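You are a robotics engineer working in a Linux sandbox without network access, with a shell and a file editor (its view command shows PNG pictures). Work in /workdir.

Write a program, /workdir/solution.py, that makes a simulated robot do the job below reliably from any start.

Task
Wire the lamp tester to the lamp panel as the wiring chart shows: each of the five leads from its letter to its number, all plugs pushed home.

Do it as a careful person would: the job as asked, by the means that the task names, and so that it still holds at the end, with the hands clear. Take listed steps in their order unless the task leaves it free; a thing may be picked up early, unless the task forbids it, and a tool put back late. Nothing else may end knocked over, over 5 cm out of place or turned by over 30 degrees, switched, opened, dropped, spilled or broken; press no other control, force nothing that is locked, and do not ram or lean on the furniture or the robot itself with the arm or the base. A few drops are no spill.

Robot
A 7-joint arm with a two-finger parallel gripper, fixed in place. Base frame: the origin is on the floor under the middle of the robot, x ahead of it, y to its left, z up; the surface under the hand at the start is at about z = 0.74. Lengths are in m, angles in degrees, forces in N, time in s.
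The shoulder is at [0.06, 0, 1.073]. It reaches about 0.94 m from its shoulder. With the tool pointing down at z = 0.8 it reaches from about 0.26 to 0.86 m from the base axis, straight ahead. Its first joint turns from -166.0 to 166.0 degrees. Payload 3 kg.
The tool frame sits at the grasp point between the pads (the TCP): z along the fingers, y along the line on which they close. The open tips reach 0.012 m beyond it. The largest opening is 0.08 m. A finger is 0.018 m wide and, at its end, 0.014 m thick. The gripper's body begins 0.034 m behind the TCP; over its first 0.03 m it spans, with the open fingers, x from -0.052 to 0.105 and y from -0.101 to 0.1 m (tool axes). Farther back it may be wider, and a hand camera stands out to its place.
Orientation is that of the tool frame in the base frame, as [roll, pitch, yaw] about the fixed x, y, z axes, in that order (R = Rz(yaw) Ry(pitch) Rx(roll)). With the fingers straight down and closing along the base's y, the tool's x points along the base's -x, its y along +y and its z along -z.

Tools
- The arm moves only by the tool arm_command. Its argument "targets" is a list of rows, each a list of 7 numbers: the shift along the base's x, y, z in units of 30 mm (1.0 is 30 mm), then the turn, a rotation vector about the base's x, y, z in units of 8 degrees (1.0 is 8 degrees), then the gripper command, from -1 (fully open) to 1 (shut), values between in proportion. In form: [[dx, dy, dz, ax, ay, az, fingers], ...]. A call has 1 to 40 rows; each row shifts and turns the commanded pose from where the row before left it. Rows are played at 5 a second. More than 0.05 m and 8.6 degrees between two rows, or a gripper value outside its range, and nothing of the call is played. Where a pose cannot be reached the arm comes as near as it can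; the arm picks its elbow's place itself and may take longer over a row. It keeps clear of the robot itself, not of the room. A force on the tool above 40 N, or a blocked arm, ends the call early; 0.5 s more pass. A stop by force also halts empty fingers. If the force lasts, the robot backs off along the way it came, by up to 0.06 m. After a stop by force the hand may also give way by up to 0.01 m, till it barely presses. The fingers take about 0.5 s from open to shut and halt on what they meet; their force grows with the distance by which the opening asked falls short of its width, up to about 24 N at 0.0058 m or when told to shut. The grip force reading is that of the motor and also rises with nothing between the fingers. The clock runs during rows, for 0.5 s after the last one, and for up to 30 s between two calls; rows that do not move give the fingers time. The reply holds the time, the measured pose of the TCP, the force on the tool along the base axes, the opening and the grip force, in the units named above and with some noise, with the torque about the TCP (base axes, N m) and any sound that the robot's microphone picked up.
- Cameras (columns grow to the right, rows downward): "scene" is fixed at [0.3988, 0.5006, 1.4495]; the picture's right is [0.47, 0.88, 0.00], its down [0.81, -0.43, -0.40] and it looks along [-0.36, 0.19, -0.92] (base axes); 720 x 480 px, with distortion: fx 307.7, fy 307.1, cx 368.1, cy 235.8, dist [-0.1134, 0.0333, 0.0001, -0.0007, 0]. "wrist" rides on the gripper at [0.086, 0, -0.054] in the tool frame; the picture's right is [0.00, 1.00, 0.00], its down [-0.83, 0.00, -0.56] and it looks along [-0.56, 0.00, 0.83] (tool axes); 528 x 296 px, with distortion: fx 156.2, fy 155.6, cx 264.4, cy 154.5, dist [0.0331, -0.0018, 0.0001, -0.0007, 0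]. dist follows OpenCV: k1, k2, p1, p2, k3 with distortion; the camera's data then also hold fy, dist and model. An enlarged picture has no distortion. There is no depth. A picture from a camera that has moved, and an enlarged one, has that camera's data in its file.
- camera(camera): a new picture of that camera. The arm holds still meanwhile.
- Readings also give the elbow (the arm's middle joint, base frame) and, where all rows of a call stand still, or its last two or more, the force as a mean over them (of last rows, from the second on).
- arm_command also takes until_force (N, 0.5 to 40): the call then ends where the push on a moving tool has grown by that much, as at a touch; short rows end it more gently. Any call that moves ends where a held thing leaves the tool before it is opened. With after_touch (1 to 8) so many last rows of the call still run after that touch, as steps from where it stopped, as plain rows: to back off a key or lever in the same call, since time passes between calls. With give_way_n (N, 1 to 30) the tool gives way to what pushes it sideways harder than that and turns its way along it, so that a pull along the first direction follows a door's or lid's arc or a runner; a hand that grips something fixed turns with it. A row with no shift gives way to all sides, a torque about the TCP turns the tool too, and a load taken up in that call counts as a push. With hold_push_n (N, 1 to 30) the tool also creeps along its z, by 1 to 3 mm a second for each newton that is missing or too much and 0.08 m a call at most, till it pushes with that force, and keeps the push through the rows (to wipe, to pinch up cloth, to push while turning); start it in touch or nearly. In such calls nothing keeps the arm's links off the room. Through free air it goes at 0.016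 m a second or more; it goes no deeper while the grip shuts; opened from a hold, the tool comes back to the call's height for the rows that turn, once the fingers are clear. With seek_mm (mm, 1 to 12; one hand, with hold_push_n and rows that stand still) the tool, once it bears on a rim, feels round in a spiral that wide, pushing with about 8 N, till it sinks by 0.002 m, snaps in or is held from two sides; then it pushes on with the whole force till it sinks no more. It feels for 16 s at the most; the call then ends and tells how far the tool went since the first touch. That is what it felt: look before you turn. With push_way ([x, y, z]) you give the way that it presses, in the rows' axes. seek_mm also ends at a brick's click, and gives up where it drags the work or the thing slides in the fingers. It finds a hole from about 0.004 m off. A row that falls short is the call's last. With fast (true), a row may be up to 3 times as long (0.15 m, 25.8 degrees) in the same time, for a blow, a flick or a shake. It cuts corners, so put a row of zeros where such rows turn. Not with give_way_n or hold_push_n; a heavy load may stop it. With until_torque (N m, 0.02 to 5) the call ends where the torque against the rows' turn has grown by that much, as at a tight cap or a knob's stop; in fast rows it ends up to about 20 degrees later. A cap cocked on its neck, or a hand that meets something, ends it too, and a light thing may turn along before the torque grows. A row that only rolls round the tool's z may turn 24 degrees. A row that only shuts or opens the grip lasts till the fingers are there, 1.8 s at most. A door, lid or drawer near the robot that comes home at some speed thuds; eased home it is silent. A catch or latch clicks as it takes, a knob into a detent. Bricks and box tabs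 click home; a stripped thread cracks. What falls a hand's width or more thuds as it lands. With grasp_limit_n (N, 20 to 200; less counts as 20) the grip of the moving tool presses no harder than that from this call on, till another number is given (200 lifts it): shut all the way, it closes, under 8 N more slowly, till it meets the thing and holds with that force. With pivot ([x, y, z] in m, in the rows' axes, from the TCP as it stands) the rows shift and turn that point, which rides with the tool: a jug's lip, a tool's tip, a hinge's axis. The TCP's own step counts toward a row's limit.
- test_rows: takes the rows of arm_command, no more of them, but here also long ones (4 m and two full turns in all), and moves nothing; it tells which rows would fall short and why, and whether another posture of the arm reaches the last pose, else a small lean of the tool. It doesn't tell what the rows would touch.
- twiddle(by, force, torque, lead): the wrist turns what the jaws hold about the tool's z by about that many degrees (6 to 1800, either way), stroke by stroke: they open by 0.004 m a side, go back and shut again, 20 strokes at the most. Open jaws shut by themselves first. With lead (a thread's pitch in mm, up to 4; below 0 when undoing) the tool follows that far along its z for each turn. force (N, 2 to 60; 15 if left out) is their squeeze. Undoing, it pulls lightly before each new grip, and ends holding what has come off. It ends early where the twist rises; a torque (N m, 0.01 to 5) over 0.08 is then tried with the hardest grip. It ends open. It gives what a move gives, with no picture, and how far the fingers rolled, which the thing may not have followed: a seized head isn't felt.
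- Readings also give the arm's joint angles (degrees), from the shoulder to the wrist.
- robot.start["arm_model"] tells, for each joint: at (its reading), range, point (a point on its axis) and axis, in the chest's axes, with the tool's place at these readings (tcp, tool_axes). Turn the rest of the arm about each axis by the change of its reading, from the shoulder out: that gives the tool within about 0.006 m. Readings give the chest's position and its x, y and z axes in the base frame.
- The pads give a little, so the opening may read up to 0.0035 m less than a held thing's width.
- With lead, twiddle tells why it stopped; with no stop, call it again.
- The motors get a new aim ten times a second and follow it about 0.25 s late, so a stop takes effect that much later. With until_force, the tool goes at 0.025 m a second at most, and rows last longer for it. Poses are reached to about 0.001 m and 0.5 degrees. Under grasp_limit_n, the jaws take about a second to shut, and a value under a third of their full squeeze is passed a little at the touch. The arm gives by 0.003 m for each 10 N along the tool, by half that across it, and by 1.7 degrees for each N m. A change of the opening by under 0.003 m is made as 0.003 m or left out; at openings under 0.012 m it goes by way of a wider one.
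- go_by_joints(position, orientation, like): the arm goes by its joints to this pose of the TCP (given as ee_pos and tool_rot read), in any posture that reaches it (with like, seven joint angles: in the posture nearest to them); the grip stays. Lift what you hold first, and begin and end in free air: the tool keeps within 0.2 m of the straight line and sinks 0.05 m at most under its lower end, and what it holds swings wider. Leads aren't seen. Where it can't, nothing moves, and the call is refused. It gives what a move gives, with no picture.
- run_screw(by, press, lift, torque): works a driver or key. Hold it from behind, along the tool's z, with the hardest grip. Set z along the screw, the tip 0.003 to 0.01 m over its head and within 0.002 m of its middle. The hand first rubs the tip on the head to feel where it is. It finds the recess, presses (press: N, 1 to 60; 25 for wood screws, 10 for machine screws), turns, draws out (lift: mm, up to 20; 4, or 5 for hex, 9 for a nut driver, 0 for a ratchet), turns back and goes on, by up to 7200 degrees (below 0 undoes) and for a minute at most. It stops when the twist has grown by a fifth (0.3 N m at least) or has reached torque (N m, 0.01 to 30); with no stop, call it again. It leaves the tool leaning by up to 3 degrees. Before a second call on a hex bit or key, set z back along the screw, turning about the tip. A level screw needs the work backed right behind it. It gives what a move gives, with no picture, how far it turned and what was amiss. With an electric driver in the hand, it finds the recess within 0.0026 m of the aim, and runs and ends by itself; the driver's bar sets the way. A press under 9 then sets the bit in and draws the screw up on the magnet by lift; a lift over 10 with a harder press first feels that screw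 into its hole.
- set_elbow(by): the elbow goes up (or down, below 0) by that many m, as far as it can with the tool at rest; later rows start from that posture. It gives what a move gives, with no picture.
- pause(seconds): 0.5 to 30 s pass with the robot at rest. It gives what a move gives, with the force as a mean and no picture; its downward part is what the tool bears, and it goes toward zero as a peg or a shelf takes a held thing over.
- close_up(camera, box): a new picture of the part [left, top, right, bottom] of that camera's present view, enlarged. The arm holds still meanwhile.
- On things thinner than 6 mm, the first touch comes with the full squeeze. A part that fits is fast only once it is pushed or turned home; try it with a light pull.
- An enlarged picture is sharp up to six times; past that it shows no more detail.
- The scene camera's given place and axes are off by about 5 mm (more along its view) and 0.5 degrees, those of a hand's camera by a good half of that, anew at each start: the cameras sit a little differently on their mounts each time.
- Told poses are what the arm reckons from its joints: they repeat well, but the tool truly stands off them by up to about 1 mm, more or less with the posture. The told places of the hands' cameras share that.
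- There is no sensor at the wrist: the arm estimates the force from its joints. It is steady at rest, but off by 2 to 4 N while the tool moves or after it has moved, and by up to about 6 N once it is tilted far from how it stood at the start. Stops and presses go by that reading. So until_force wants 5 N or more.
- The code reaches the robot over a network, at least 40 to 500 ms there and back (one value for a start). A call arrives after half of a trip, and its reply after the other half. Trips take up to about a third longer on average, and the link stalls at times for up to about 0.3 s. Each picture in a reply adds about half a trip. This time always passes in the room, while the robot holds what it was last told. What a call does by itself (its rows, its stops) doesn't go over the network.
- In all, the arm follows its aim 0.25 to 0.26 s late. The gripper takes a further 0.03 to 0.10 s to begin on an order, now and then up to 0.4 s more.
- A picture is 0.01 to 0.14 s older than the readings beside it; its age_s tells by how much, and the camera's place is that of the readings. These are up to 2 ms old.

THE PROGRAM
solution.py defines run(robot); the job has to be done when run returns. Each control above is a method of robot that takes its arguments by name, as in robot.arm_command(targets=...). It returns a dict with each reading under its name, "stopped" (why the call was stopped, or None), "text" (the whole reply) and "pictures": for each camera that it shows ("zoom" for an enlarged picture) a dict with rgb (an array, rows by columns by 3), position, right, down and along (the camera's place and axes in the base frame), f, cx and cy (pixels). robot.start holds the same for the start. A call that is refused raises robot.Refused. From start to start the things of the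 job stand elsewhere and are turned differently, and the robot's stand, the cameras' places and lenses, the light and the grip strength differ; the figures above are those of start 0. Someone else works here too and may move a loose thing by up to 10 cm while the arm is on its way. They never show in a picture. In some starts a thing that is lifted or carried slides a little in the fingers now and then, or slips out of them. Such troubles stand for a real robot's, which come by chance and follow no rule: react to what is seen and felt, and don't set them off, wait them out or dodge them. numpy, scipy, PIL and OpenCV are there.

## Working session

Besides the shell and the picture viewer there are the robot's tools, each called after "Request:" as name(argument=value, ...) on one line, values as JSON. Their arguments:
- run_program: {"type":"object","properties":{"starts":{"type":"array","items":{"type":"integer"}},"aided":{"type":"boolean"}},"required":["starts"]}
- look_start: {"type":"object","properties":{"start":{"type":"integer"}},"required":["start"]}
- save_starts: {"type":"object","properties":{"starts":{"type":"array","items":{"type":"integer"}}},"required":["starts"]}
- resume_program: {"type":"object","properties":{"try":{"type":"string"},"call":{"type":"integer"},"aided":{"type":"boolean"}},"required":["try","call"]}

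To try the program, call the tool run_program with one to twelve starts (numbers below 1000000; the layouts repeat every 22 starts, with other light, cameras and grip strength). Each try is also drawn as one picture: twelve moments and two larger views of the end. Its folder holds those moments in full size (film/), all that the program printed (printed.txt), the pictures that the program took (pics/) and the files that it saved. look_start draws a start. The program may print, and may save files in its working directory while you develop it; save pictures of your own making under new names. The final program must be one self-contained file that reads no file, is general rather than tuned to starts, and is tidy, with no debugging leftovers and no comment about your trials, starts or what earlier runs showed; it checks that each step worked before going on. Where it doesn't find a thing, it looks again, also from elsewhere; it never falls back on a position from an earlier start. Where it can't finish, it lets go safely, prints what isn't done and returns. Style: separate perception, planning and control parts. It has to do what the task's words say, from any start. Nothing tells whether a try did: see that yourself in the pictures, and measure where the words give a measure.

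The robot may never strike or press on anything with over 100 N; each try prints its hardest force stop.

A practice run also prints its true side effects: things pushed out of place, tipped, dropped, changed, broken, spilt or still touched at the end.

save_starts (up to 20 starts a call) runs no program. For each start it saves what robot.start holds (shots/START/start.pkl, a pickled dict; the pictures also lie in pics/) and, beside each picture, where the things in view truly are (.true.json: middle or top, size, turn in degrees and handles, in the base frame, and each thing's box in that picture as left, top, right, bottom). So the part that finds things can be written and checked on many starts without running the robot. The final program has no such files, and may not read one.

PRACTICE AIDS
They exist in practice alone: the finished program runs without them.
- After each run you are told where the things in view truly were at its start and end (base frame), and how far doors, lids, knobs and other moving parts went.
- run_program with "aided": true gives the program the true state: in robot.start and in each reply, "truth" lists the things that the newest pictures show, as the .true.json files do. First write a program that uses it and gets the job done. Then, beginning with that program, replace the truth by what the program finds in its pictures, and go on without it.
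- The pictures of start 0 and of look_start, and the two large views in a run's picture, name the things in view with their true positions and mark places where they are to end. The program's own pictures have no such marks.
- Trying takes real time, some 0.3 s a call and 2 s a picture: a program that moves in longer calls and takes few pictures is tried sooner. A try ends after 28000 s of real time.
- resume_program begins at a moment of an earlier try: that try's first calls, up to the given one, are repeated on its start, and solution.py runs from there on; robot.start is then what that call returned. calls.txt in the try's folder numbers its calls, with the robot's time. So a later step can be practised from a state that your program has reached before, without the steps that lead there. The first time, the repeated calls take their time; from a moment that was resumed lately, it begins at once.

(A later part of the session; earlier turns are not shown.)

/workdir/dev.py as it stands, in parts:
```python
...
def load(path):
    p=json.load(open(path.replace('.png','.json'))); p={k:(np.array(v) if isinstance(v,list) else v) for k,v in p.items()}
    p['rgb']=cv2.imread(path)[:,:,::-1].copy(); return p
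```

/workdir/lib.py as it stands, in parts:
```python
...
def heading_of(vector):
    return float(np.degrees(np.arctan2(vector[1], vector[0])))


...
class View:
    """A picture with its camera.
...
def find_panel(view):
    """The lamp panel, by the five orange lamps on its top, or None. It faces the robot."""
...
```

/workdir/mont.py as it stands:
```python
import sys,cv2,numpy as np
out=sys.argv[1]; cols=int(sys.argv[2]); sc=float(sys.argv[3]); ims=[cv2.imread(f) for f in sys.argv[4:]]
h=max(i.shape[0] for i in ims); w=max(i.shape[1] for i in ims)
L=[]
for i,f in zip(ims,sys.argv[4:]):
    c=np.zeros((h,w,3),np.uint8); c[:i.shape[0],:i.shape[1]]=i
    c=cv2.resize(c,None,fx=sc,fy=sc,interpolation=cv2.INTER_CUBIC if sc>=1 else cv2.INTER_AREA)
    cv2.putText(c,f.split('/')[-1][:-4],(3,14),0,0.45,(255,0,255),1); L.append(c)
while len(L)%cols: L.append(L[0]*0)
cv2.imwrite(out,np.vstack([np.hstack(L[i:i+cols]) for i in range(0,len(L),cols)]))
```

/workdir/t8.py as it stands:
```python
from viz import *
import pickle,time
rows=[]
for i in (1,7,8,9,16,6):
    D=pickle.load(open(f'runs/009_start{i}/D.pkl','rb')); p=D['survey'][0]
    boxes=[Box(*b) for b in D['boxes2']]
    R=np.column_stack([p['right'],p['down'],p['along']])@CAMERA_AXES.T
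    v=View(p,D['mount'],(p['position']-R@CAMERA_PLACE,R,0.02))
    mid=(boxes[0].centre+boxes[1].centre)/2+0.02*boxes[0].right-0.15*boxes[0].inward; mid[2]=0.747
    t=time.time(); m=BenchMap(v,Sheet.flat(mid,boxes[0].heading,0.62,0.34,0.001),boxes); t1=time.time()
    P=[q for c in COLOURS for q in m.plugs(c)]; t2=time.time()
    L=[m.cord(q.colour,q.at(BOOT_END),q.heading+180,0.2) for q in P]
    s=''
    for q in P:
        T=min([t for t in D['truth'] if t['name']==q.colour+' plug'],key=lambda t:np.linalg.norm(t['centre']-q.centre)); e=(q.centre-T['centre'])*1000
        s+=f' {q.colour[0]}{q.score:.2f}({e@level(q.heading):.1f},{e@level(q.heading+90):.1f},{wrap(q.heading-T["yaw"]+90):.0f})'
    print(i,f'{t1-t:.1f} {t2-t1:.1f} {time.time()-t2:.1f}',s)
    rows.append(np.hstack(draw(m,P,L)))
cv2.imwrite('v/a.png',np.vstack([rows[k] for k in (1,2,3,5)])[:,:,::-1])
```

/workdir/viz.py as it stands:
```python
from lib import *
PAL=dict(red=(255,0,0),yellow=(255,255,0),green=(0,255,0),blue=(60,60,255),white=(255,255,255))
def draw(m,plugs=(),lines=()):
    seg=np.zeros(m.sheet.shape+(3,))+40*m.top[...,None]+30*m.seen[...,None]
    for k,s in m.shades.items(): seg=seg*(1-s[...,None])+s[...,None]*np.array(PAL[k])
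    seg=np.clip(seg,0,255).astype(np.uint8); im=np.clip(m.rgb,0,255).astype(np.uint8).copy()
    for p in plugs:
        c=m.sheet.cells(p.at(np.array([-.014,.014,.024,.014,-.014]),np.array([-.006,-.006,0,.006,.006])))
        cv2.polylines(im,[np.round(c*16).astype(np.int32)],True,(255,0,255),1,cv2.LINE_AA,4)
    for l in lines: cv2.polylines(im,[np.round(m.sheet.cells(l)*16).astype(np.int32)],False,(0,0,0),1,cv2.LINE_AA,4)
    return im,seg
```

```bash
cd /workdir && cat solution.py | tail -90; ls runs runs/009_start1 runs/008_start0 runs/008_start0/pics runs/006_start0/pics; cat t7.py; python3 t8.py
```

```text
        return True

    def take_over(self, steps):
        """Goes on from where the tool truly is, after a move that fell short."""
        def miss(step):
            return (np.linalg.norm(step.position - self.position)
                    + 0.1 * np.linalg.norm(step.axes - self.axes))
        self.pose = replace(min([self.pose, *steps], key=miss), position=self.position)
        self.aim = (self.position, self.axes)

    def go(self, *poses, **options):
        if not self.move(*poses, **options):
            raise Trouble(f"the arm fell short: {self.reply['stopped'] or 'out of reach'}")

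    def settle(self):
        """Takes out what is left between the pose asked and the pose reached, in free air."""
        for _ in range(3):
            shift = self.pose.position - self.position
            turn = Rotation.from_matrix(self.pose.axes @ self.axes.T).as_rotvec(degrees=True)
            if np.linalg.norm(shift) < 0.0004 and np.linalg.norm(turn) < 0.5:
                break
            if np.linalg.norm(shift) > 0.01 or np.linalg.norm(turn) > 5.0:
                raise Trouble("the arm is held off its aim")
            self.send([self.row(0.8 * shift, 0.8 * turn), self.row()])
            self.aim = (self.pose.position, self.pose.axes)

    def rest(self):
        self.send([self.row()])

    def grip(self, opening):
        if opening != self.opening:
            self.opening = opening
            self.send([self.row()])

    def look(self, points=None):
        """A view from the hand camera, enlarged as far as still shows all the points."""
        if points is None:
            return View(self.robot.camera(camera="wrist")["pictures"]["wrist"], self.mount)
        axes = self.axes @ CAMERA_AXES
        told = dict(self.lens, position=self.position + self.axes @ CAMERA_PLACE,
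                    right=axes[:, 0], down=axes[:, 1], along=axes[:, 2])
        size = np.array(self.lens["rgb"].shape[1::-1])
        pixels = np.clip(View(told, self.mount).pixels(np.reshape(points, (-1, 3))), 0, size)
        low, high = pixels.min(0), pixels.max(0)
        half = size / 2 * np.clip(((high - low) / size).max(), 1 / 6, 1.0)
        middle = np.clip((low + high) / 2, half, size - half)
        box = [int(round(edge)) for edge in (*(middle - half), *(middle + half))]
        return View(self.robot.close_up(camera="wrist", box=box)["pictures"]["zoom"], self.mount)

import pickle
def corners(middle, *halves):
    pts=np.array([middle])
    for h in halves: pts=np.vstack([pts+h,pts-h])
    return pts
def cam_pose(point,heading,tilt,lean=0.0):
    return Pose(point,heading,tilt,lean).placing(CAMERA_PLACE,point)
def run(robot):
    arm=Arm(robot); D={}
    c=[find_panel(View(robot.start['pictures'][k])) for k in ('wrist','scene')]
    panel=max(c,key=lambda x:x[1])[0]
    az=heading_of(arm.position)
    if panel is None:
        arm.go(Pose(0.5*level(55)+UP*1.08,55+90,20))
        v=arm.look(); panel,sc=find_panel(v); print('search',sc)
    H=panel.heading
    if arm.position[1]>0.42 and arm.position[0]<0.2: pass
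    p=cam_pose(panel.centre-0.11*panel.right-0.12*panel.inward+UP*0.36,H,50)
    arm.go(replace(p,heading=arm.pose.heading,tilt=0.0,position=p.position*[1,1,0]+UP*max(p.position[2],arm.position[2])),p)
    v=arm.look(corners(panel.centre-0.11*panel.right+UP*0.05+0.04*panel.inward,0.36*panel.right,0.12*panel.inward)); D['boxes']=v.picture
    panel,s1=find_panel(v); tester,s2=find_tester(v,panel); print(panel,s1,tester,s2)
    mid=(panel.centre+tester.centre)/2
    D['chart']=arm.look(corners(mid+0.23*panel.inward+UP*0.09,0.25*panel.right,0.13*UP+0.07*panel.inward)).picture
    boxes=[tester,panel]; S=[]
    for n,views in ((0,[(0.0,0.16,0.12,0,62,0),(0.05,0.11,0.15,25,40,0),(0.0,0.085,0.12,0,30,0)]),(1,[(-0.02,0.085,0.12,0,30,0),(-0.07,0.12,0.15,-15,40,15),(-0.03,0.16,0.12,0,62,0)])):
        for s,d,z,h,t,l in views:
            b=boxes[n]
            ok=arm.move(cam_pose(b.centre+s*b.right-d*b.inward+z*UP,b.heading+h,t,l)); arm.rest()
            v=arm.look(corners(b.centre+UP*0.012,0.105*b.right,0.035*UP)); px=find_sockets(v,b); print(n,ok,len(px),arm.reply['joint angles'])
            S.append((v.picture,n,px))
    D['S']=S
    arm.mount,boxes,rms=adjust([s for s in S if s[2]],boxes,arm.mount); tester,panel=boxes; print(np.round(arm.mount,4),boxes,rms)
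    D['mount']=arm.mount; D['boxes2']=[(b.centre,b.heading) for b in boxes]
    mid=(panel.centre+tester.centre)/2; mid[2]=0.74
    arm.grip(0.02)
    arm.go(cam_pose(mid+0.02*panel.right-0.15*panel.inward+UP*0.30,panel.heading,20)); arm.rest()
    D['survey']=[arm.look(corners(mid+0.02*panel.right-0.15*panel.inward,0.29*panel.right,0.16*panel.inward)).picture]
    for s in (-0.12,0.16):
        D['survey'].append(arm.look(corners(mid+s*panel.right-0.11*panel.inward,0.16*panel.right,0.11*panel.inward)).picture)
    r=robot.camera(camera='wrist'); D['truth']=r['truth']
    pickle.dump(D,open('D.pkl','wb'))
runs:
002_start1
004_start0
005_start0
006_start0
007_start5
008_start0
009_start1
009_start16
009_start6
009_start7
009_start8
009_start9

runs/006_start0/pics:
000_scene.json
000_scene.png
000_wrist.json
000_wrist.png
003_wrist.json
003_wrist.png
008_zoom.json
008_zoom.png
011_zoom.json
011_zoom.png
013_zoom.json
013_zoom.png
017_zoom.json
017_zoom.png
018_wrist.json
018_wrist.png
021_zoom.json
021_zoom.png
026_zoom.json
026_zoom.png
029_zoom.json
029_zoom.png
035_zoom.json
035_zoom.png
039_zoom.json
039_zoom.png
041_zoom.json
041_zoom.png
042_wrist.json
042_wrist.png
045_wrist.json
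045_wrist.png
050_zoom.json
050_zoom.png
052_zoom.json
052_zoom.png
054_zoom.json
054_zoom.png
058_zoom.json
058_zoom.png
059_wrist.json
059_wrist.png
063_zoom.json
063_zoom.png
067_zoom.json
067_zoom.png
071_zoom.json
071_zoom.png
077_zoom.json
077_zoom.png
080_zoom.json
080_zoom.png
083_zoom.json
083_zoom.png
084_wrist.json
084_wrist.png
086_zoom.json
086_zoom.png

runs/008_start0:
calls.txt
film
film.png
pics
printed.txt
solution.py

runs/008_start0/pics:
000_scene.json
000_scene.png
000_wrist.json
000_wrist.png
011_zoom.json
011_zoom.png
019_wrist.json
019_wrist.png
027_zoom.json
027_zoom.png
034_wrist.json
034_wrist.png
042_zoom.json
042_zoom.png
049_wrist.json
049_wrist.png
057_zoom.json
057_zoom.png
064_wrist.json
064_wrist.png
068_zoom.json
068_zoom.png
075_wrist.json
075_wrist.png
079_zoom.json
079_zoom.png
086_wrist.json
086_wrist.png
091_zoom.json
091_zoom.png
098_wrist.json
098_wrist.png
103_zoom.json
103_zoom.png
110_wrist.json
110_wrist.png
116_zoom.json
116_zoom.png
123_wrist.json
123_wrist.png
131_zoom.json
131_zoom.png
137_wrist.json
137_wrist.png
142_zoom.json
142_zoom.png

runs/009_start1:
D.pkl
calls.txt
film
film.png
pics
printed.txt
solution.py
from lib import *
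import pickle
np.set_printoptions(suppress=True,precision=2,linewidth=200)
for i in (1,7,8,9,16,6):
    D=pickle.load(open(f'runs/009_start{i}/D.pkl','rb'))
    v=View(D['survey'][0],D['mount']); out={}
    for t in D['truth']:
        if 'plug' in t['name']:
            h=level(t['yaw']-90); pts=np.array(t['centre'])+np.linspace(-.008,.008,9)[:,None,None]*h+np.linspace(-.002,.002,3)[None,:,None]*np.cross(UP,h)+UP*0.004
            out.setdefault(t['name'][:-5],[]).append(np.median(v.sample(pts)[0].reshape(-1,3),0))
    r,b=hue_logs(v.rgb); m=(r<-0.25)&(b>0.1); mat=np.median(v.rgb[m],0)
    print(i,'mat',mat,np.array(hue_logs(mat)),np.percentile(r[m],[5,95]),np.percentile(b[m],[5,90]),' '.join(f'{k} {np.mean(x,0).round()} {np.array(hue_logs(np.mean(x,0)))}' for k,x in sorted(out.items())))
1 0.2 0.2 0.1  r0.91(1.6,-0.0,0) r0.91(1.6,0.2,-1) y0.94(2.3,0.8,-1) y0.90(2.3,0.7,-1) g0.89(2.8,-1.1,2) g0.82(2.2,-0.7,2) b0.90(1.9,0.0,-1) b0.89(1.5,0.2,-1) w0.96(2.1,0.7,1) w0.92(2.5,-0.2,1)
7 0.1 0.3 0.1  r0.91(3.2,-0.8,0) r0.89(2.8,-0.2,1) y0.87(2.3,-0.1,0) y0.82(2.5,0.0,0) g0.85(1.8,-0.3,1) g0.79(1.9,-1.0,2) b0.90(1.8,0.5,-1) b0.89(2.0,0.5,0) w0.95(2.1,0.1,1) w0.88(2.1,0.6,1)
8 0.1 0.4 0.1  r0.87(1.8,-0.5,-1) r0.84(1.7,0.2,1) r0.55(117.5,24.1,167) y0.91(1.5,1.0,-1) y0.86(1.2,1.0,0) g0.92(2.8,-1.3,1) g0.88(3.0,-1.4,1) b0.86(1.1,1.3,0) b0.86(1.1,0.8,-1) w0.92(2.3,0.3,0) w0.86(3.3,0.7,2)
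9 0.1 0.3 0.1  r0.95(-0.3,3.4,0) r0.92(-1.4,3.3,-1) y0.93(-1.3,4.2,-1) y0.89(-1.2,4.5,-1) g0.88(-0.3,2.4,1) g0.83(-0.7,2.4,1) b0.91(-0.1,3.6,1) b0.90(0.2,4.3,-1) w0.93(1.2,4.0,0) w0.93(2.4,3.9,1)
16 0.1 0.3 0.1  r0.95(1.1,1.1,0) r0.95(0.8,0.2,-1) r0.55(-268.9,57.7,100) y0.96(1.0,1.2,0) y0.94(0.9,1.3,-1) g0.87(0.5,-0.2,0) g0.82(-0.0,-0.8,1) b0.90(0.6,1.1,-1) b0.89(-0.1,1.1,0) w0.91(0.9,0.2,0) w0.87(1.2,-0.5,0)
6 0.1 0.2 0.1  r0.96(0.8,1.4,-180) r0.91(1.3,1.2,-180) y0.92(0.5,1.5,-1) y0.89(1.7,2.0,-2) g0.88(-0.7,0.3,0) g0.82(-0.4,0.2,1) b0.94(1.0,1.8,0) b0.92(1.5,2.0,0) w0.95(0.2,1.1,2) w0.93(0.5,0.3,0)
```

View /workdir/v/a.png

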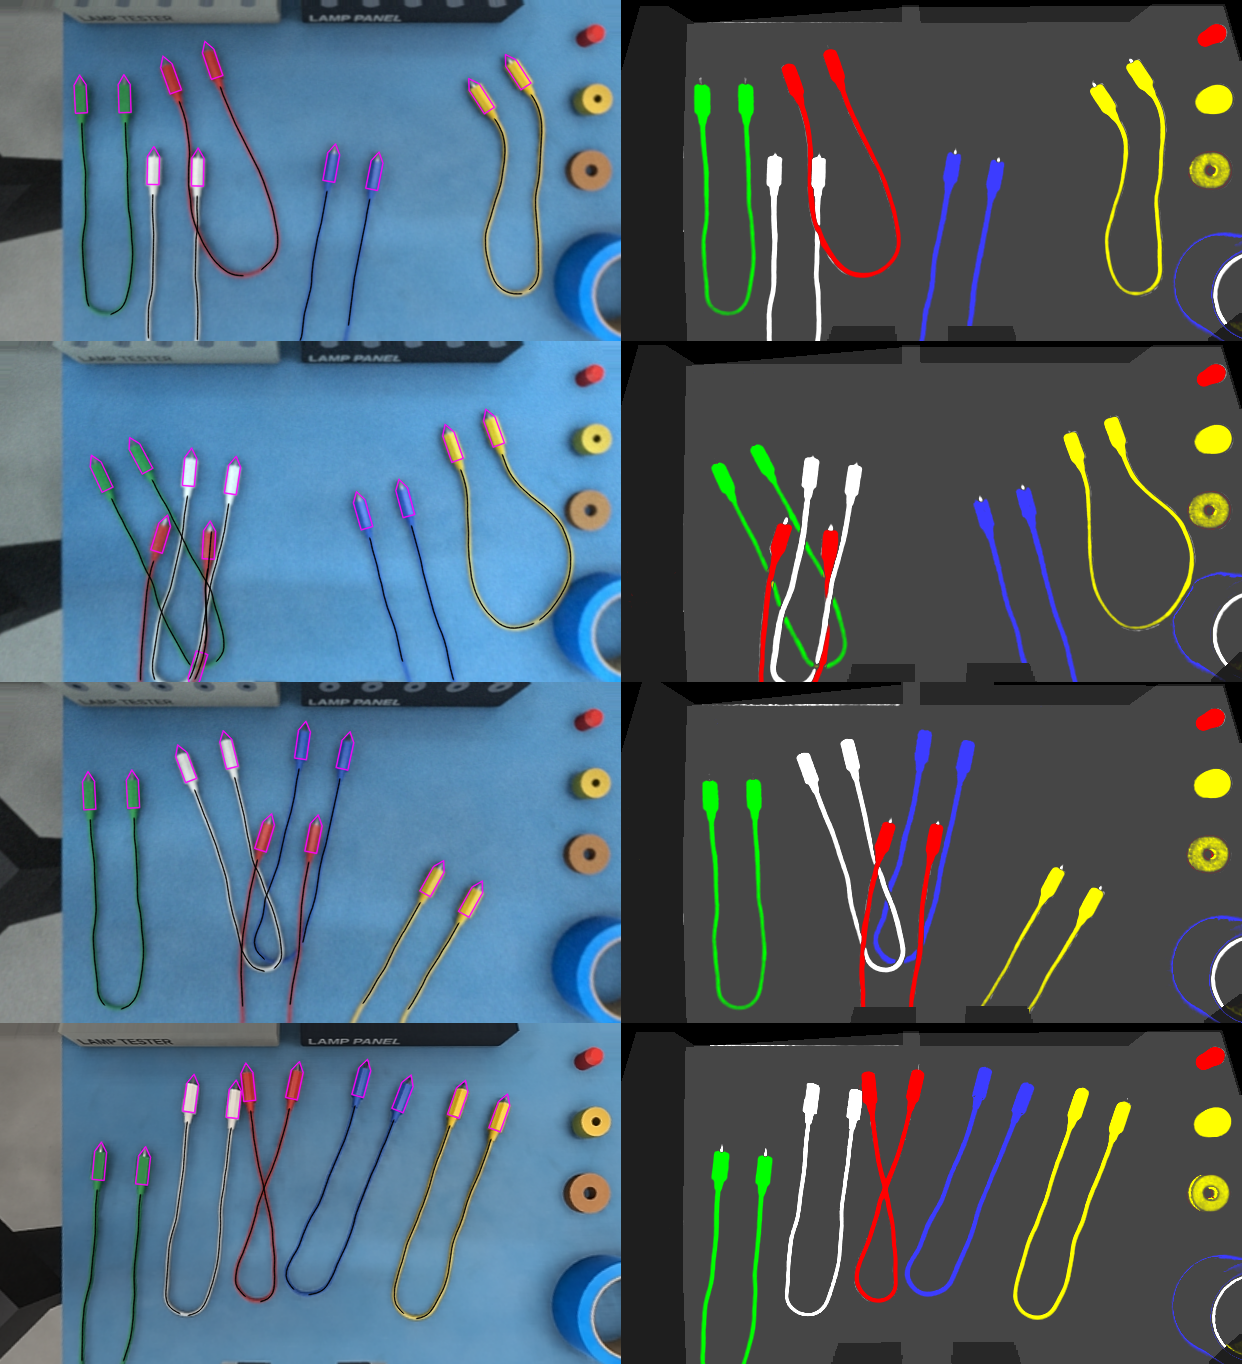

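```bash
cd /workdir && ls runs/009_start9/pics | grep png | tr '\n' ' '; python3 mont.py v/a.png 3 0.9 runs/009_start9/pics/0*zoom.png; python3 mont.py v/b.png 3 0.9 runs/008_start0/pics/0{11,27,42,57,68,79}_zoom.png runs/006_start0/pics/0{21,26,29,35,39,41}_zoom.png; cat runs/008_start0/solution.py | tail -60
```

```text
000_scene.png 000_wrist.png 003_zoom.png 004_zoom.png 007_zoom.png 011_zoom.png 014_zoom.png 018_zoom.png 021_zoom.png 025_zoom.png 030_zoom.png 031_zoom.png 032_zoom.png 033_wrist.png     def show(s,tag=''):
        l=s.last; print(tag,'t',l['clock'],l['ee_pos'],l['tool_rot'],'F',l['ft_force'],'T',l['ft_torque'],'w',l['width'],l['grasp_force'],'J',l['joint angles'],'stop',l['stopped'])
        ex=[x for x in l['text'].split('\n') if x.split(':')[0] not in ('clock','ee_pos','tool_rot','ft_force','ft_torque','width','grasp_force','joint angles','elbow',"joints allow a turn about the tool's z of",'chest position','chest axes')]
        if ex: print('   ',ex)
    def go(s,p,R=None,step=0.03,still=0,**k):
        R=s.R if R is None else R
        rows=s.rows(p,R,step)+[[0]*6+[s.g]]*still
        s.last=s.r.arm_command(targets=rows,**k); s.p=np.array(p); s.R=R
        s.show('go %s'%np.round(p,4))
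    def grip(s,w,**k):
        s.g=1-2*w/0.08; s.last=s.r.arm_command(targets=[[0]*6+[s.g]],**k); s.show('grip')
    def cam(s,R=None):
        R=s.R; return dict(position=s.p+R@[0.086,0,-0.054],right=R@[0,1,0],down=R@[-0.827,0,-0.562],along=R@[-0.562,0,0.827],f=156.2,cx=264.4,cy=154.5)
    def zoom(s,X,z):
        u=proj(s.cam(),X); w,h=264/z,148/z
        u=np.clip(u,[w,h],[528-w,296-h])
        r=s.r.close_up(camera='wrist',box=[int(round(v)) for v in (u[0]-w,u[1]-h,u[0]+w,u[1]+h)]); return r['pictures']['zoom']
    def szoom(s,X,z):
        u=proj(s.r.start['pictures']['scene'],X); w,h=360/z,240/z
        u=np.clip(u,[w,h],[720-w,480-h])
        r=s.r.close_up(camera='scene',box=[int(round(v)) for v in (u[0]-w,u[1]-h,u[0]+w,u[1]+h)]); return r['pictures']['zoom']
def truth(robot,name):
    r=robot.camera(camera='wrist')
    return [(t['centre'],t['yaw'],t['tilt']) for t in r['truth'] if t['name']==name]
def run(robot):
    a=A(robot); H=135.0; T=30
    a.show=lambda tag='':None
    f=hv(H); r=hv(H-90); U=np.array([0,0,1.]); B=np.array([f,r,U]).T
    c=np.array([0.1611,0.5207,0.78]); c2=np.array([0.3204,0.681,0.78])
    def sync():
        a.p=np.array(a.last['ee_pos'])
    def fine(p,R=None):
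        a.go(p,R,step=0.01,still=1)
        for k in range(2):
            sync()
            if np.linalg.norm(a.p-p)>0.0003: a.go(p,still=1)
    a.go([0.3,0.45,1.08],a.R)
    a.go([0.3,0.45,0.95],toolR(136,34))
    P=(0.332,0.594); h=140; S=c2-r*0.076
    G=np.array([P[0],P[1],0.7558])-hv(h)*0.006
    a.grip(0.02)
    a.go(G+U*0.04,toolR(h,T)); fine(G)
    a.grip(0); a.zoom(a.p-U*0.01+f*0.005,4)
    a.go(G+U*0.05,step=0.015)
    for dl,dz,dp,dy in [(0,0,0,0),(1.5,0,0,0),(0,1.5,0,0),(2.5,0,0,0),(0,-2.5,0,0),(0,0,6,0),(0,0,12,0),(0,0,0,8),(-3.5,0,0,0),(0,3.5,0,0)]:
        R=toolR(H+dy,T+dp); off=toolR(H,T).T@(f*0.030-U*0.0098)
        tip=S+r*dl/1000+U*dz/1000
        fine(tip-f*0.006-R@off,R)
        F0=np.array(a.last['ft_force'])
        a.go(a.p+f*0.036,step=0.001,until_force=26)
        l=a.last; tipnow=np.array(l['ee_pos'])+R@off
        print('CASE',dl,dz,dp,dy,'tip',np.round((tipnow-S)@B*1000,1),'F',np.round((np.array(l['ft_force'])-F0)@B,1),'heard' in l['text'] and l['text'].split('heard')[1][:30],l['stopped'] and l['stopped'][:40],l['width'],list(l.keys()) if dl==1.5 else '')
        print('   ',truth(robot,'blue plug')[-2:])
        sync(); a.go(a.p,still=2);print('   hold',np.round((np.array(a.last['ee_pos'])+R@off-S)@B*1000,1),np.round((np.array(a.last['ft_force'])-F0)@B,1))
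        for k in range(7):
            a.go(a.p-f*0.004,step=0.002,still=2); l=a.last
            print('   pull',np.round((np.array(l['ee_pos'])+R@off-S)@B*1000,1)[0],np.round((np.array(l['ft_force'])-F0)@B,1)[0],'heard' in l['text'] and l['text'].split('heard')[1][:12],end=';')
            if (np.array(l['ee_pos'])+R@off-S)@f<-0.003: break
        print()
        a.go(a.p-f*0.025,step=0.01); a.zoom(a.p-U*0.01+f*0.005,4)
```

View /workdir/v/a.png

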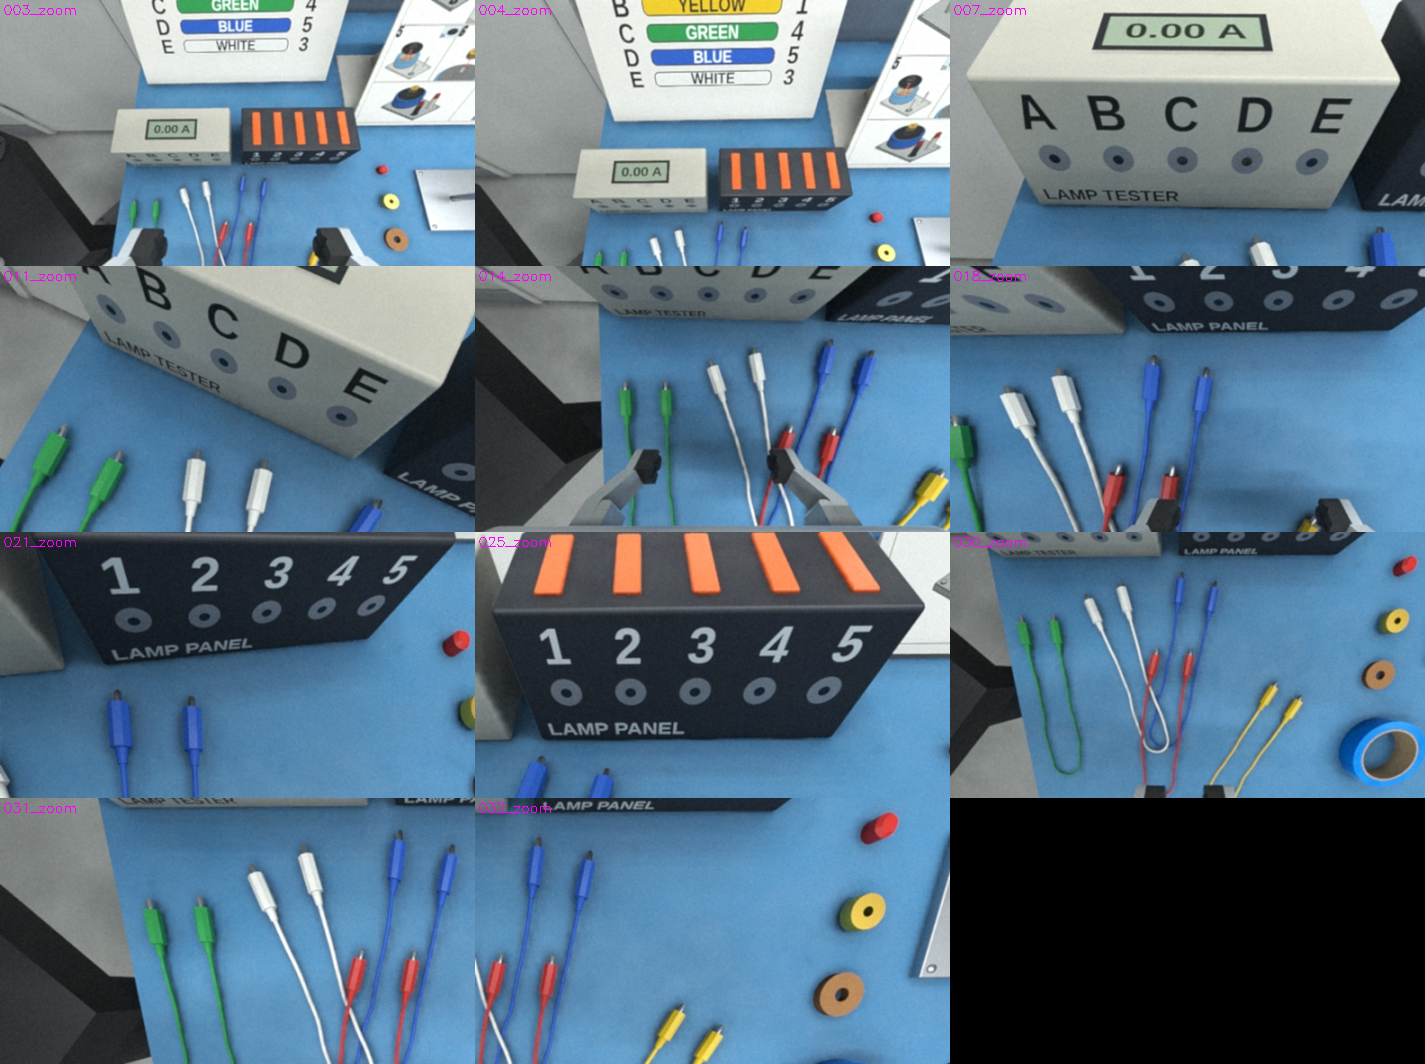

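View /workdir/v/b.png

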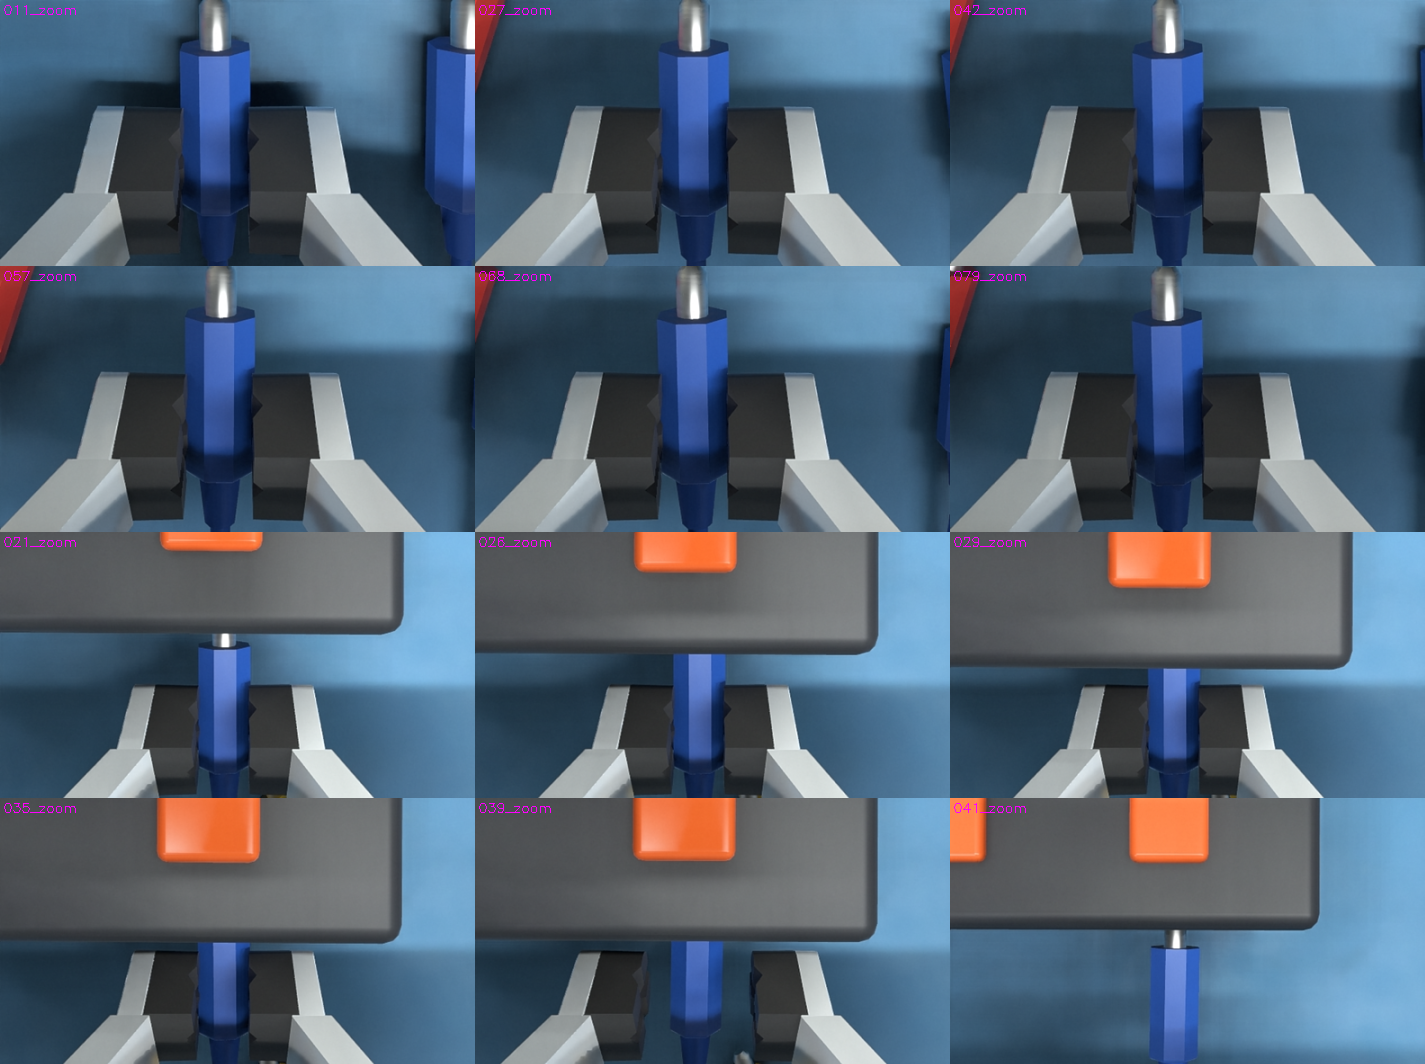

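```bash
cd /workdir && cat > t9.py <<'EOF'
from lib import *
import pickle
np.set_printoptions(suppress=True,precision=1,linewidth=200)
for i in (1,7,8,9,16,6):
    D=pickle.load(open(f'runs/009_start{i}/D.pkl','rb'))
    if i==1:
        for t in D['truth']:
            if 'plug' not in t['name']: print({k:v for k,v in t.items() if k!='box'})
    print(i,D['mount']*1000,[(b[0]*1000,round(b[1],2)) for b in D['boxes2']])
EOF
python3 t9.py; grep -i -E "tester|panel|socket" runs/009_start1/printed.txt | head
```

```text
{'name': 'green lead', 'centre': [0.4, 0.357, 0.743], 'corners': [[0.46, 0.293, 0.742], [0.478, 0.316, 0.742], [0.33, 0.435, 0.746], [0.304, 0.399, 0.746]], 'top_z': 0.746}
{'name': 'white lead', 'centre': [0.464, 0.473, 0.743], 'corners': [[0.51, 0.398, 0.742], [0.443, 0.576, 0.746], [0.403, 0.558, 0.746], [0.483, 0.387, 0.742]], 'top_z': 0.746}
{'name': 'red lead', 'centre': [0.503, 0.35, 0.743], 'corners': [[0.562, 0.284, 0.742], [0.465, 0.449, 0.746], [0.428, 0.425, 0.746], [0.534, 0.266, 0.742]], 'top_z': 0.746}
{'name': 'blue lead', 'centre': [0.597, 0.447, 0.743], 'corners': [[0.653, 0.381, 0.742], [0.565, 0.547, 0.746], [0.527, 0.526, 0.746], [0.624, 0.362, 0.742]], 'top_z': 0.746}
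{'name': 'yellow lead', 'centre': [0.61, 0.57, 0.743], 'corners': [[0.653, 0.493, 0.742], [0.601, 0.675, 0.746], [0.559, 0.662, 0.746], [0.624, 0.482, 0.742]], 'top_z': 0.746}
{'name': 'brake washer', 'centre': [0.7, 0.707, 0.744], 'size': [0.04, 0.04, 0.008], 'yaw': 45.0, 'tilt': 0, 'foot_top_z': [0.74, 0.748]}
1 [ 1.2  1.8 -0.1  0.5 -0.1 -1.7] [(array([301.7, 521.4, 779.9]), np.float64(135.09)), (array([461.7, 681.2, 779.9]), np.float64(135.05))]
7 [ 3.6  0.2  3.7  3.7 -0.2 -0.1] [(array([194.7, 485.9, 779.8]), np.float64(135.16)), (array([354.2, 646.3, 780.1]), np.float64(135.18))]
8 [-4.4  0.3  2.2  0.2 -2.9 -2.1] [(array([124.8, 556.7, 779.7]), np.float64(134.95)), (array([284.7, 716.6, 779.7]), np.float64(134.98))]
9 [-4.8 -1.3 -1.9 -3.4 -1.6  4. ] [(array([157.5, 448.6, 778.9]), np.float64(135.25)), (array([317.7, 607.9, 778.5]), np.float64(135.22))]
16 [ 1.3 -2.  -2.5  0.8  6.6 -0.1] [(array([266.8, 556.3, 779.1]), np.float64(135.04)), (array([426.3, 715.9, 779.1]), np.float64(135.09))]
6 [ 1.5  1.9  1.8 -5.   1.9  0. ] [(array([ 89.4, 520.6, 779.3]), np.float64(135.1)), (array([249.1, 680.2, 779.3]), np.float64(135.13))]
```

```bash
cd /workdir && cat > t9.py <<'EOF'
from lib import *
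import pickle,json
np.set_printoptions(suppress=True,precision=1,linewidth=200)
for i in (0,1):
    th=json.load(open(f'shots/{i}/pics/000_scene.true.json'))['things']
    for t in th:
        if 'plug' not in t['name'] and 'lead' not in t['name']: print(i,{k:v for k,v in t.items() if k in('name','centre','size','foot_top_z')})
d=pickle.load(open('shots/0/start.pkl','rb')); print(d['arm_model']); print(d['text'][:1500]); print(d.keys())
EOF
python3 t9.py
```

```text
0 {'name': 'wiring chart', 'centre': [0.065, 0.788, 0.873], 'size': [0.42, 0.193, 0.265], 'foot_top_z': [0.74, 1.005]}
{'at': [62.84, -6.33, 29.25, 123.81, 3.48, 61.8, 90.3], 'range': [[-164.0, 164.0], [-99.0, 99.0], [-164.0, 164.0], [6.0, 174.0], [-164.0, 164.0], [-33.0, 179.0], [-209.0, 119.0]], 'point': [[0.06, 0.0, 0.0], [0.06, 0.0, 0.0], [0.0441, -0.031, 0.3141], [0.0409, 0.051, 0.322], [0.034, 0.4283, 0.2129], [0.034, 0.4283, 0.2129], [0.0336, 0.5162, 0.1059]], 'axis': [[0.0, 0.0, 1.0], [-0.8897, 0.4565, 0.0], [-0.0503, -0.0981, 0.9939], [-0.998, -0.0338, -0.0539], [-0.0043, 0.881, -0.473], [-1.0, -0.0051, -0.0004], [0.0004, -0.0006, -1.0]], 'slides': [False, False, False, False, False, False, False], 'tcp': [0.0336, 0.5162, 0.0059], 'tool_axes': [[-1.0, 0.0001, -0.0004], [0.0001, 1.0, -0.0006], [0.0004, -0.0006, -1.0]]}
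clock: 0.0
ee_pos: [0.0335, 0.5163, 1.0789]
tool_rot: [-180.0, 0.0, -180.0]
ft_force: [0.0, 0.0, 0.0]
ft_torque: [0.0, 0.0, 0.0]
width: 0.08
grasp_force: 0.1
joint angles: [62.8, -6.3, 29.3, 123.8, 3.5, 61.8, 90.3]
elbow: [0.0409, 0.0509, 1.3948]
chest position: [0.0, 0.0, 1.0729]
chest axes: [[1.0, 0.0002, 0.0], [-0.0002, 1.0, 0.0], [0.0, 0.0, 1.0]]
dict_keys(['stopped', 'text', 'clock', 'ee_pos', 'tool_rot', 'ft_force', 'ft_torque', 'width', 'grasp_force', 'joint angles', 'elbow', 'chest position', 'chest axes', 'pictures', 'arm_model'])
```

View /workdir/start0/pics/000_scene.png

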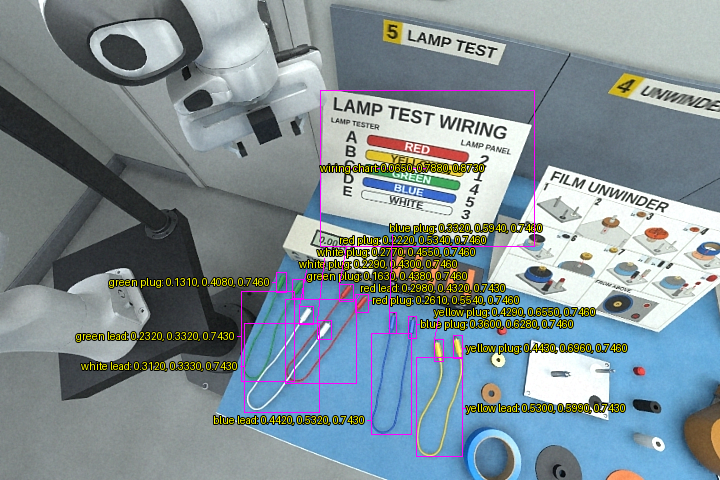

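```bash
cd /workdir && cat > t9.py <<'EOF'
import json,glob,pickle
seen={}
for f in glob.glob('shots/*/pics/*.true.json'):
    for t in json.load(open(f))['things']:
        if 'plug' not in t['name'] and 'lead' not in t['name']: seen.setdefault(t['name'],t)
for i in (1,7,8,9,16,6):
    for t in pickle.load(open(f'runs/009_start{i}/D.pkl','rb'))['truth']:
        if 'plug' not in t['name'] and 'lead' not in t['name']: seen.setdefault(t['name'],t)
for k,t in seen.items(): print(k,t.get('centre'),t.get('size'),t.get('foot_top_z'))
EOF
python3 t9.py; python3 mont.py v/a.png 2 1.3 runs/009_start{7,8,16,6}/pics/003_zoom.png  runs/009_start{7,8}/pics/033_wrist.png
```

```text
wiring chart [0.029, 0.743, 0.873] [0.42, 0.193, 0.265] [0.74, 1.005]
brake washer [0.523, 0.672, 0.744] [0.04, 0.04, 0.008] [0.74, 0.748][ WARN:0@0.022] global loadsave.cpp:275 findDecoder imread_('runs/009_start16/pics/003_zoom.png'): can't open/read file: check file path/integrity
[ WARN:0@0.033] global loadsave.cpp:275 findDecoder imread_('runs/009_start8/pics/033_wrist.png'): can't open/read file: check file path/integrity
Traceback (most recent call last):
  File "/workdir/mont.py", line 3, in <module>
    h=max(i.shape[0] for i in ims); w=max(i.shape[1] for i in ims)
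  File "/workdir/mont.py", line 3, in <genexpr>
    h=max(i.shape[0] for i in ims); w=max(i.shape[1] for i in ims)
          ^^^^^^^
AttributeError: 'NoneType' object has no attribute 'shape'
```

View /workdir/v/a.png

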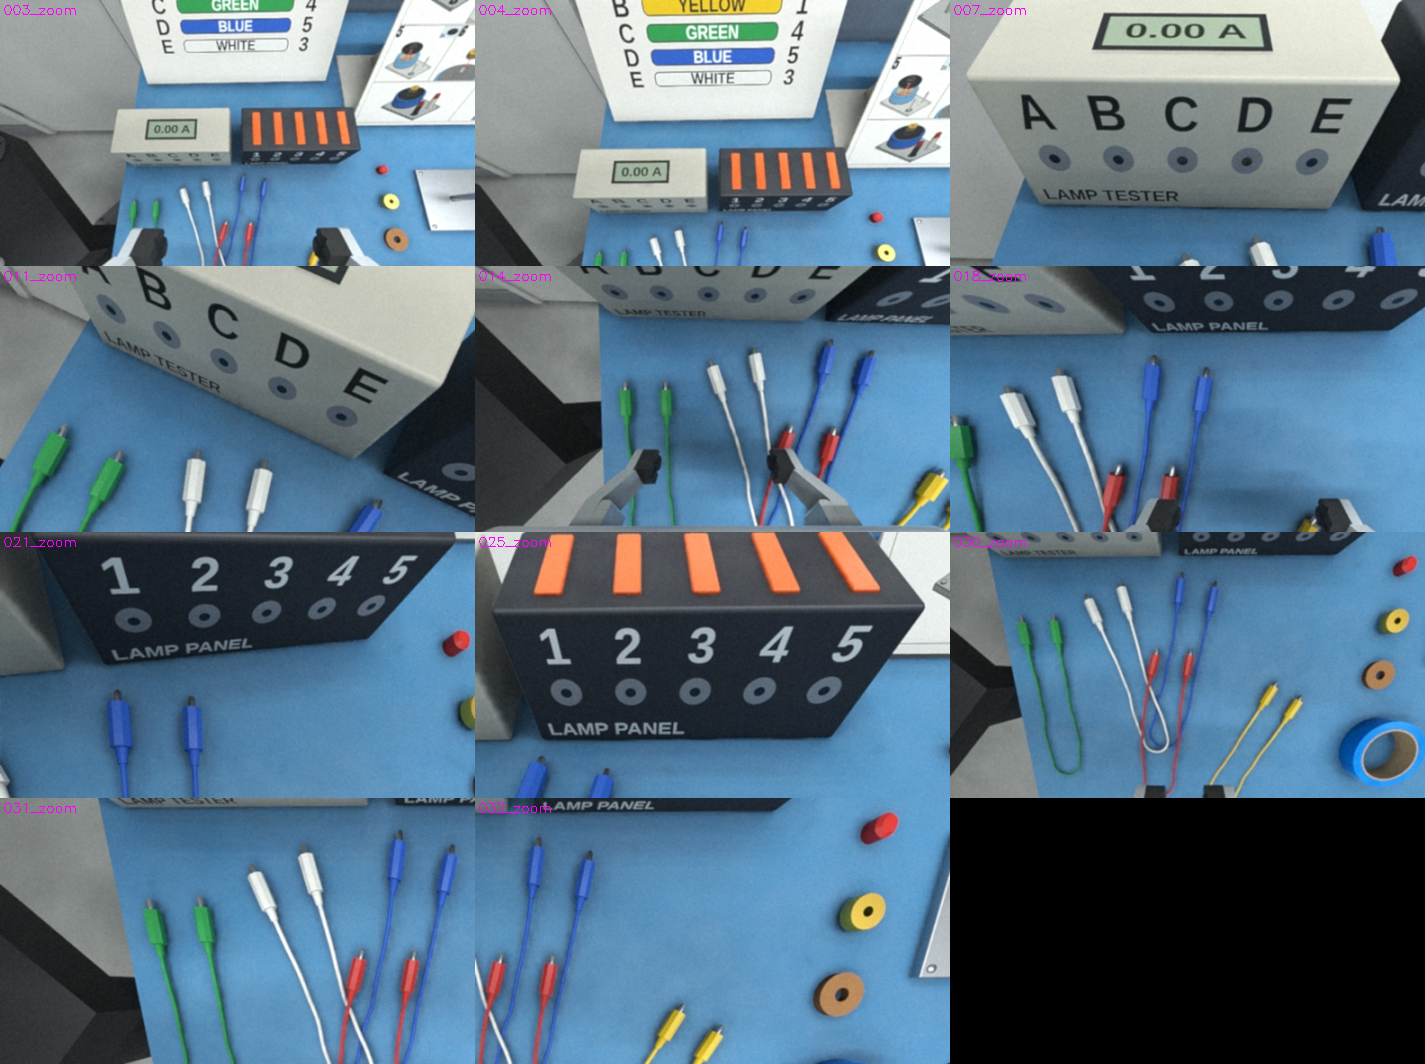

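```bash
cd /workdir && cat > t9.py <<'EOF'
from lib import *
import pickle,json
np.set_printoptions(suppress=True,precision=3,linewidth=200)
for i in range(22):
    d=pickle.load(open(f'shots/{i}/start.pkl','rb'))
    c=[find_panel(View(d['pictures'][c])) for c in ('wrist','scene')]
    print(i,d['ee_pos'],round(heading_of(d['ee_pos'])),d['tool_rot'][2],d['chest position'][2],np.array(d['pictures']['scene']['position']),[(round(s,2),b and np.round(b.centre[:2],2).tolist(),b and b.heading) for b,s in c])
EOF
python3 t9.py
```

```text
0 [0.0335, 0.5163, 1.0789] 86 -180.0 1.0729 [0.399 0.501 1.45 ] [(0.26, None, None), (0.81, [0.32, 0.68], 135.0)]
1 [0.3883, 0.4036, 1.0553] 46 180.0 1.0729 [ 0.402 -0.497  1.452] [(0.9, [0.46, 0.68], 135.0), (0.48, [0.46, 0.65], 132.0)]
2 [0.336, 0.3499, 1.0987] 46 -179.9 1.0728 [0.05  0.499 1.45 ] [(0.94, [0.32, 0.68], 135.0), (0.22, None, None)]
3 [-0.0443, 0.4055, 1.1157] 96 -179.9 1.0731 [0.399 0.649 1.45 ] [(0.62, [0.24, 0.74], 135.0), (0.82, [0.25, 0.75], 135.0)]
4 [0.351, 0.3348, 1.099] 44 -180.0 1.0731 [ 0.221 -0.647  1.452] [(0.8, [0.39, 0.68], 138.0), (0.35, None, None)]
5 [0.2945, 0.3725, 1.1133] 52 180.0 1.073 [ 0.4   -0.647  1.292] [(0.87, [0.32, 0.61], 135.0), (0.35, None, None)]
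6 [0.2929, 0.3935, 1.0375] 53 180.0 1.073 [0.399 0.649 1.45 ] [(0.76, [0.24, 0.68], 135.0), (0.92, [0.25, 0.68], 135.0)]
7 [0.4113, 0.079, 1.0441] 11 -179.8 1.0731 [0.22  0.499 1.45 ] [(0.28, None, None), (0.48, [0.33, 0.62], 135.0)]
8 [0.3299, 0.3551, 1.1031] 47 -180.0 1.0729 [ 0.398 -0.647  1.452] [(0.71, [0.28, 0.72], 135.0), (0.26, None, None)]
9 [0.0675, 0.4535, 1.0714] 82 -179.9 1.073 [0.4   0.5   1.449] [(0.28, None, None), (0.88, [0.32, 0.61], 135.0)]
10 [0.185, 0.3745, 1.1075] 64 -180.0 1.0729 [0.399 0.499 1.45 ] [(0.56, [0.42, 0.64], 135.0), (0.53, [0.42, 0.65], 135.0)]
11 [0.1443, 0.4143, 1.1208] 71 180.0 1.073 [0.399 0.499 1.45 ] [(0.86, [0.28, 0.71], 135.0), (0.88, [0.29, 0.71], 135.0)]
12 [0.148, 0.5238, 1.0433] 74 180.0 1.0731 [ 0.4   -0.497  1.291] [(0.52, [0.32, 0.68], 135.0), (0.34, None, None)]
13 [0.2732, 0.4839, 1.0617] 61 180.0 1.073 [0.399 0.649 1.29 ] [(0.91, [0.32, 0.68], 135.0), (0.95, [0.32, 0.68], 135.0)]
14 [0.0706, 0.5379, 1.0833] 83 180.0 1.073 [ 0.401 -0.497  1.451] [(0.25, None, None), (0.32, None, None)]
15 [0.0609, 0.3764, 1.0258] 81 -179.9 1.0732 [0.221 0.5   1.449] [(0.8, [0.35, 0.72], 135.0), (0.83, [0.35, 0.71], 135.0)]
16 [0.3887, 0.132, 1.0901] 19 -180.0 1.073 [0.052 0.649 1.45 ] [(0.27, None, None), (0.31, None, None)]
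17 [0.1772, 0.3705, 1.0343] 64 180.0 1.0731 [ 0.219 -0.497  1.452] [(0.78, [0.38, 0.68], 135.0), (0.34, None, None)]
18 [-0.033, 0.484, 1.1024] 94 -180.0 1.0728 [ 0.401 -0.497  1.451] [(0.65, [0.21, 0.72], 135.0), (0.46, [0.21, 0.7], 132.0)]
19 [0.35, 0.4369, 1.0774] 51 -180.0 1.0731 [0.051 0.648 1.45 ] [(0.73, [0.28, 0.64], 138.0), (0.26, None, None)]
20 [0.3783, 0.3035, 1.1047] 39 -180.0 1.073 [0.05  0.648 1.45 ] [(0.72, [0.36, 0.7], 132.0), (0.06, None, None)]
21 [0.3144, 0.3697, 1.0905] 50 -180.0 1.0731 [ 0.401 -0.648  1.45 ] [(0.3, None, None), (0.27, None, None)]
```

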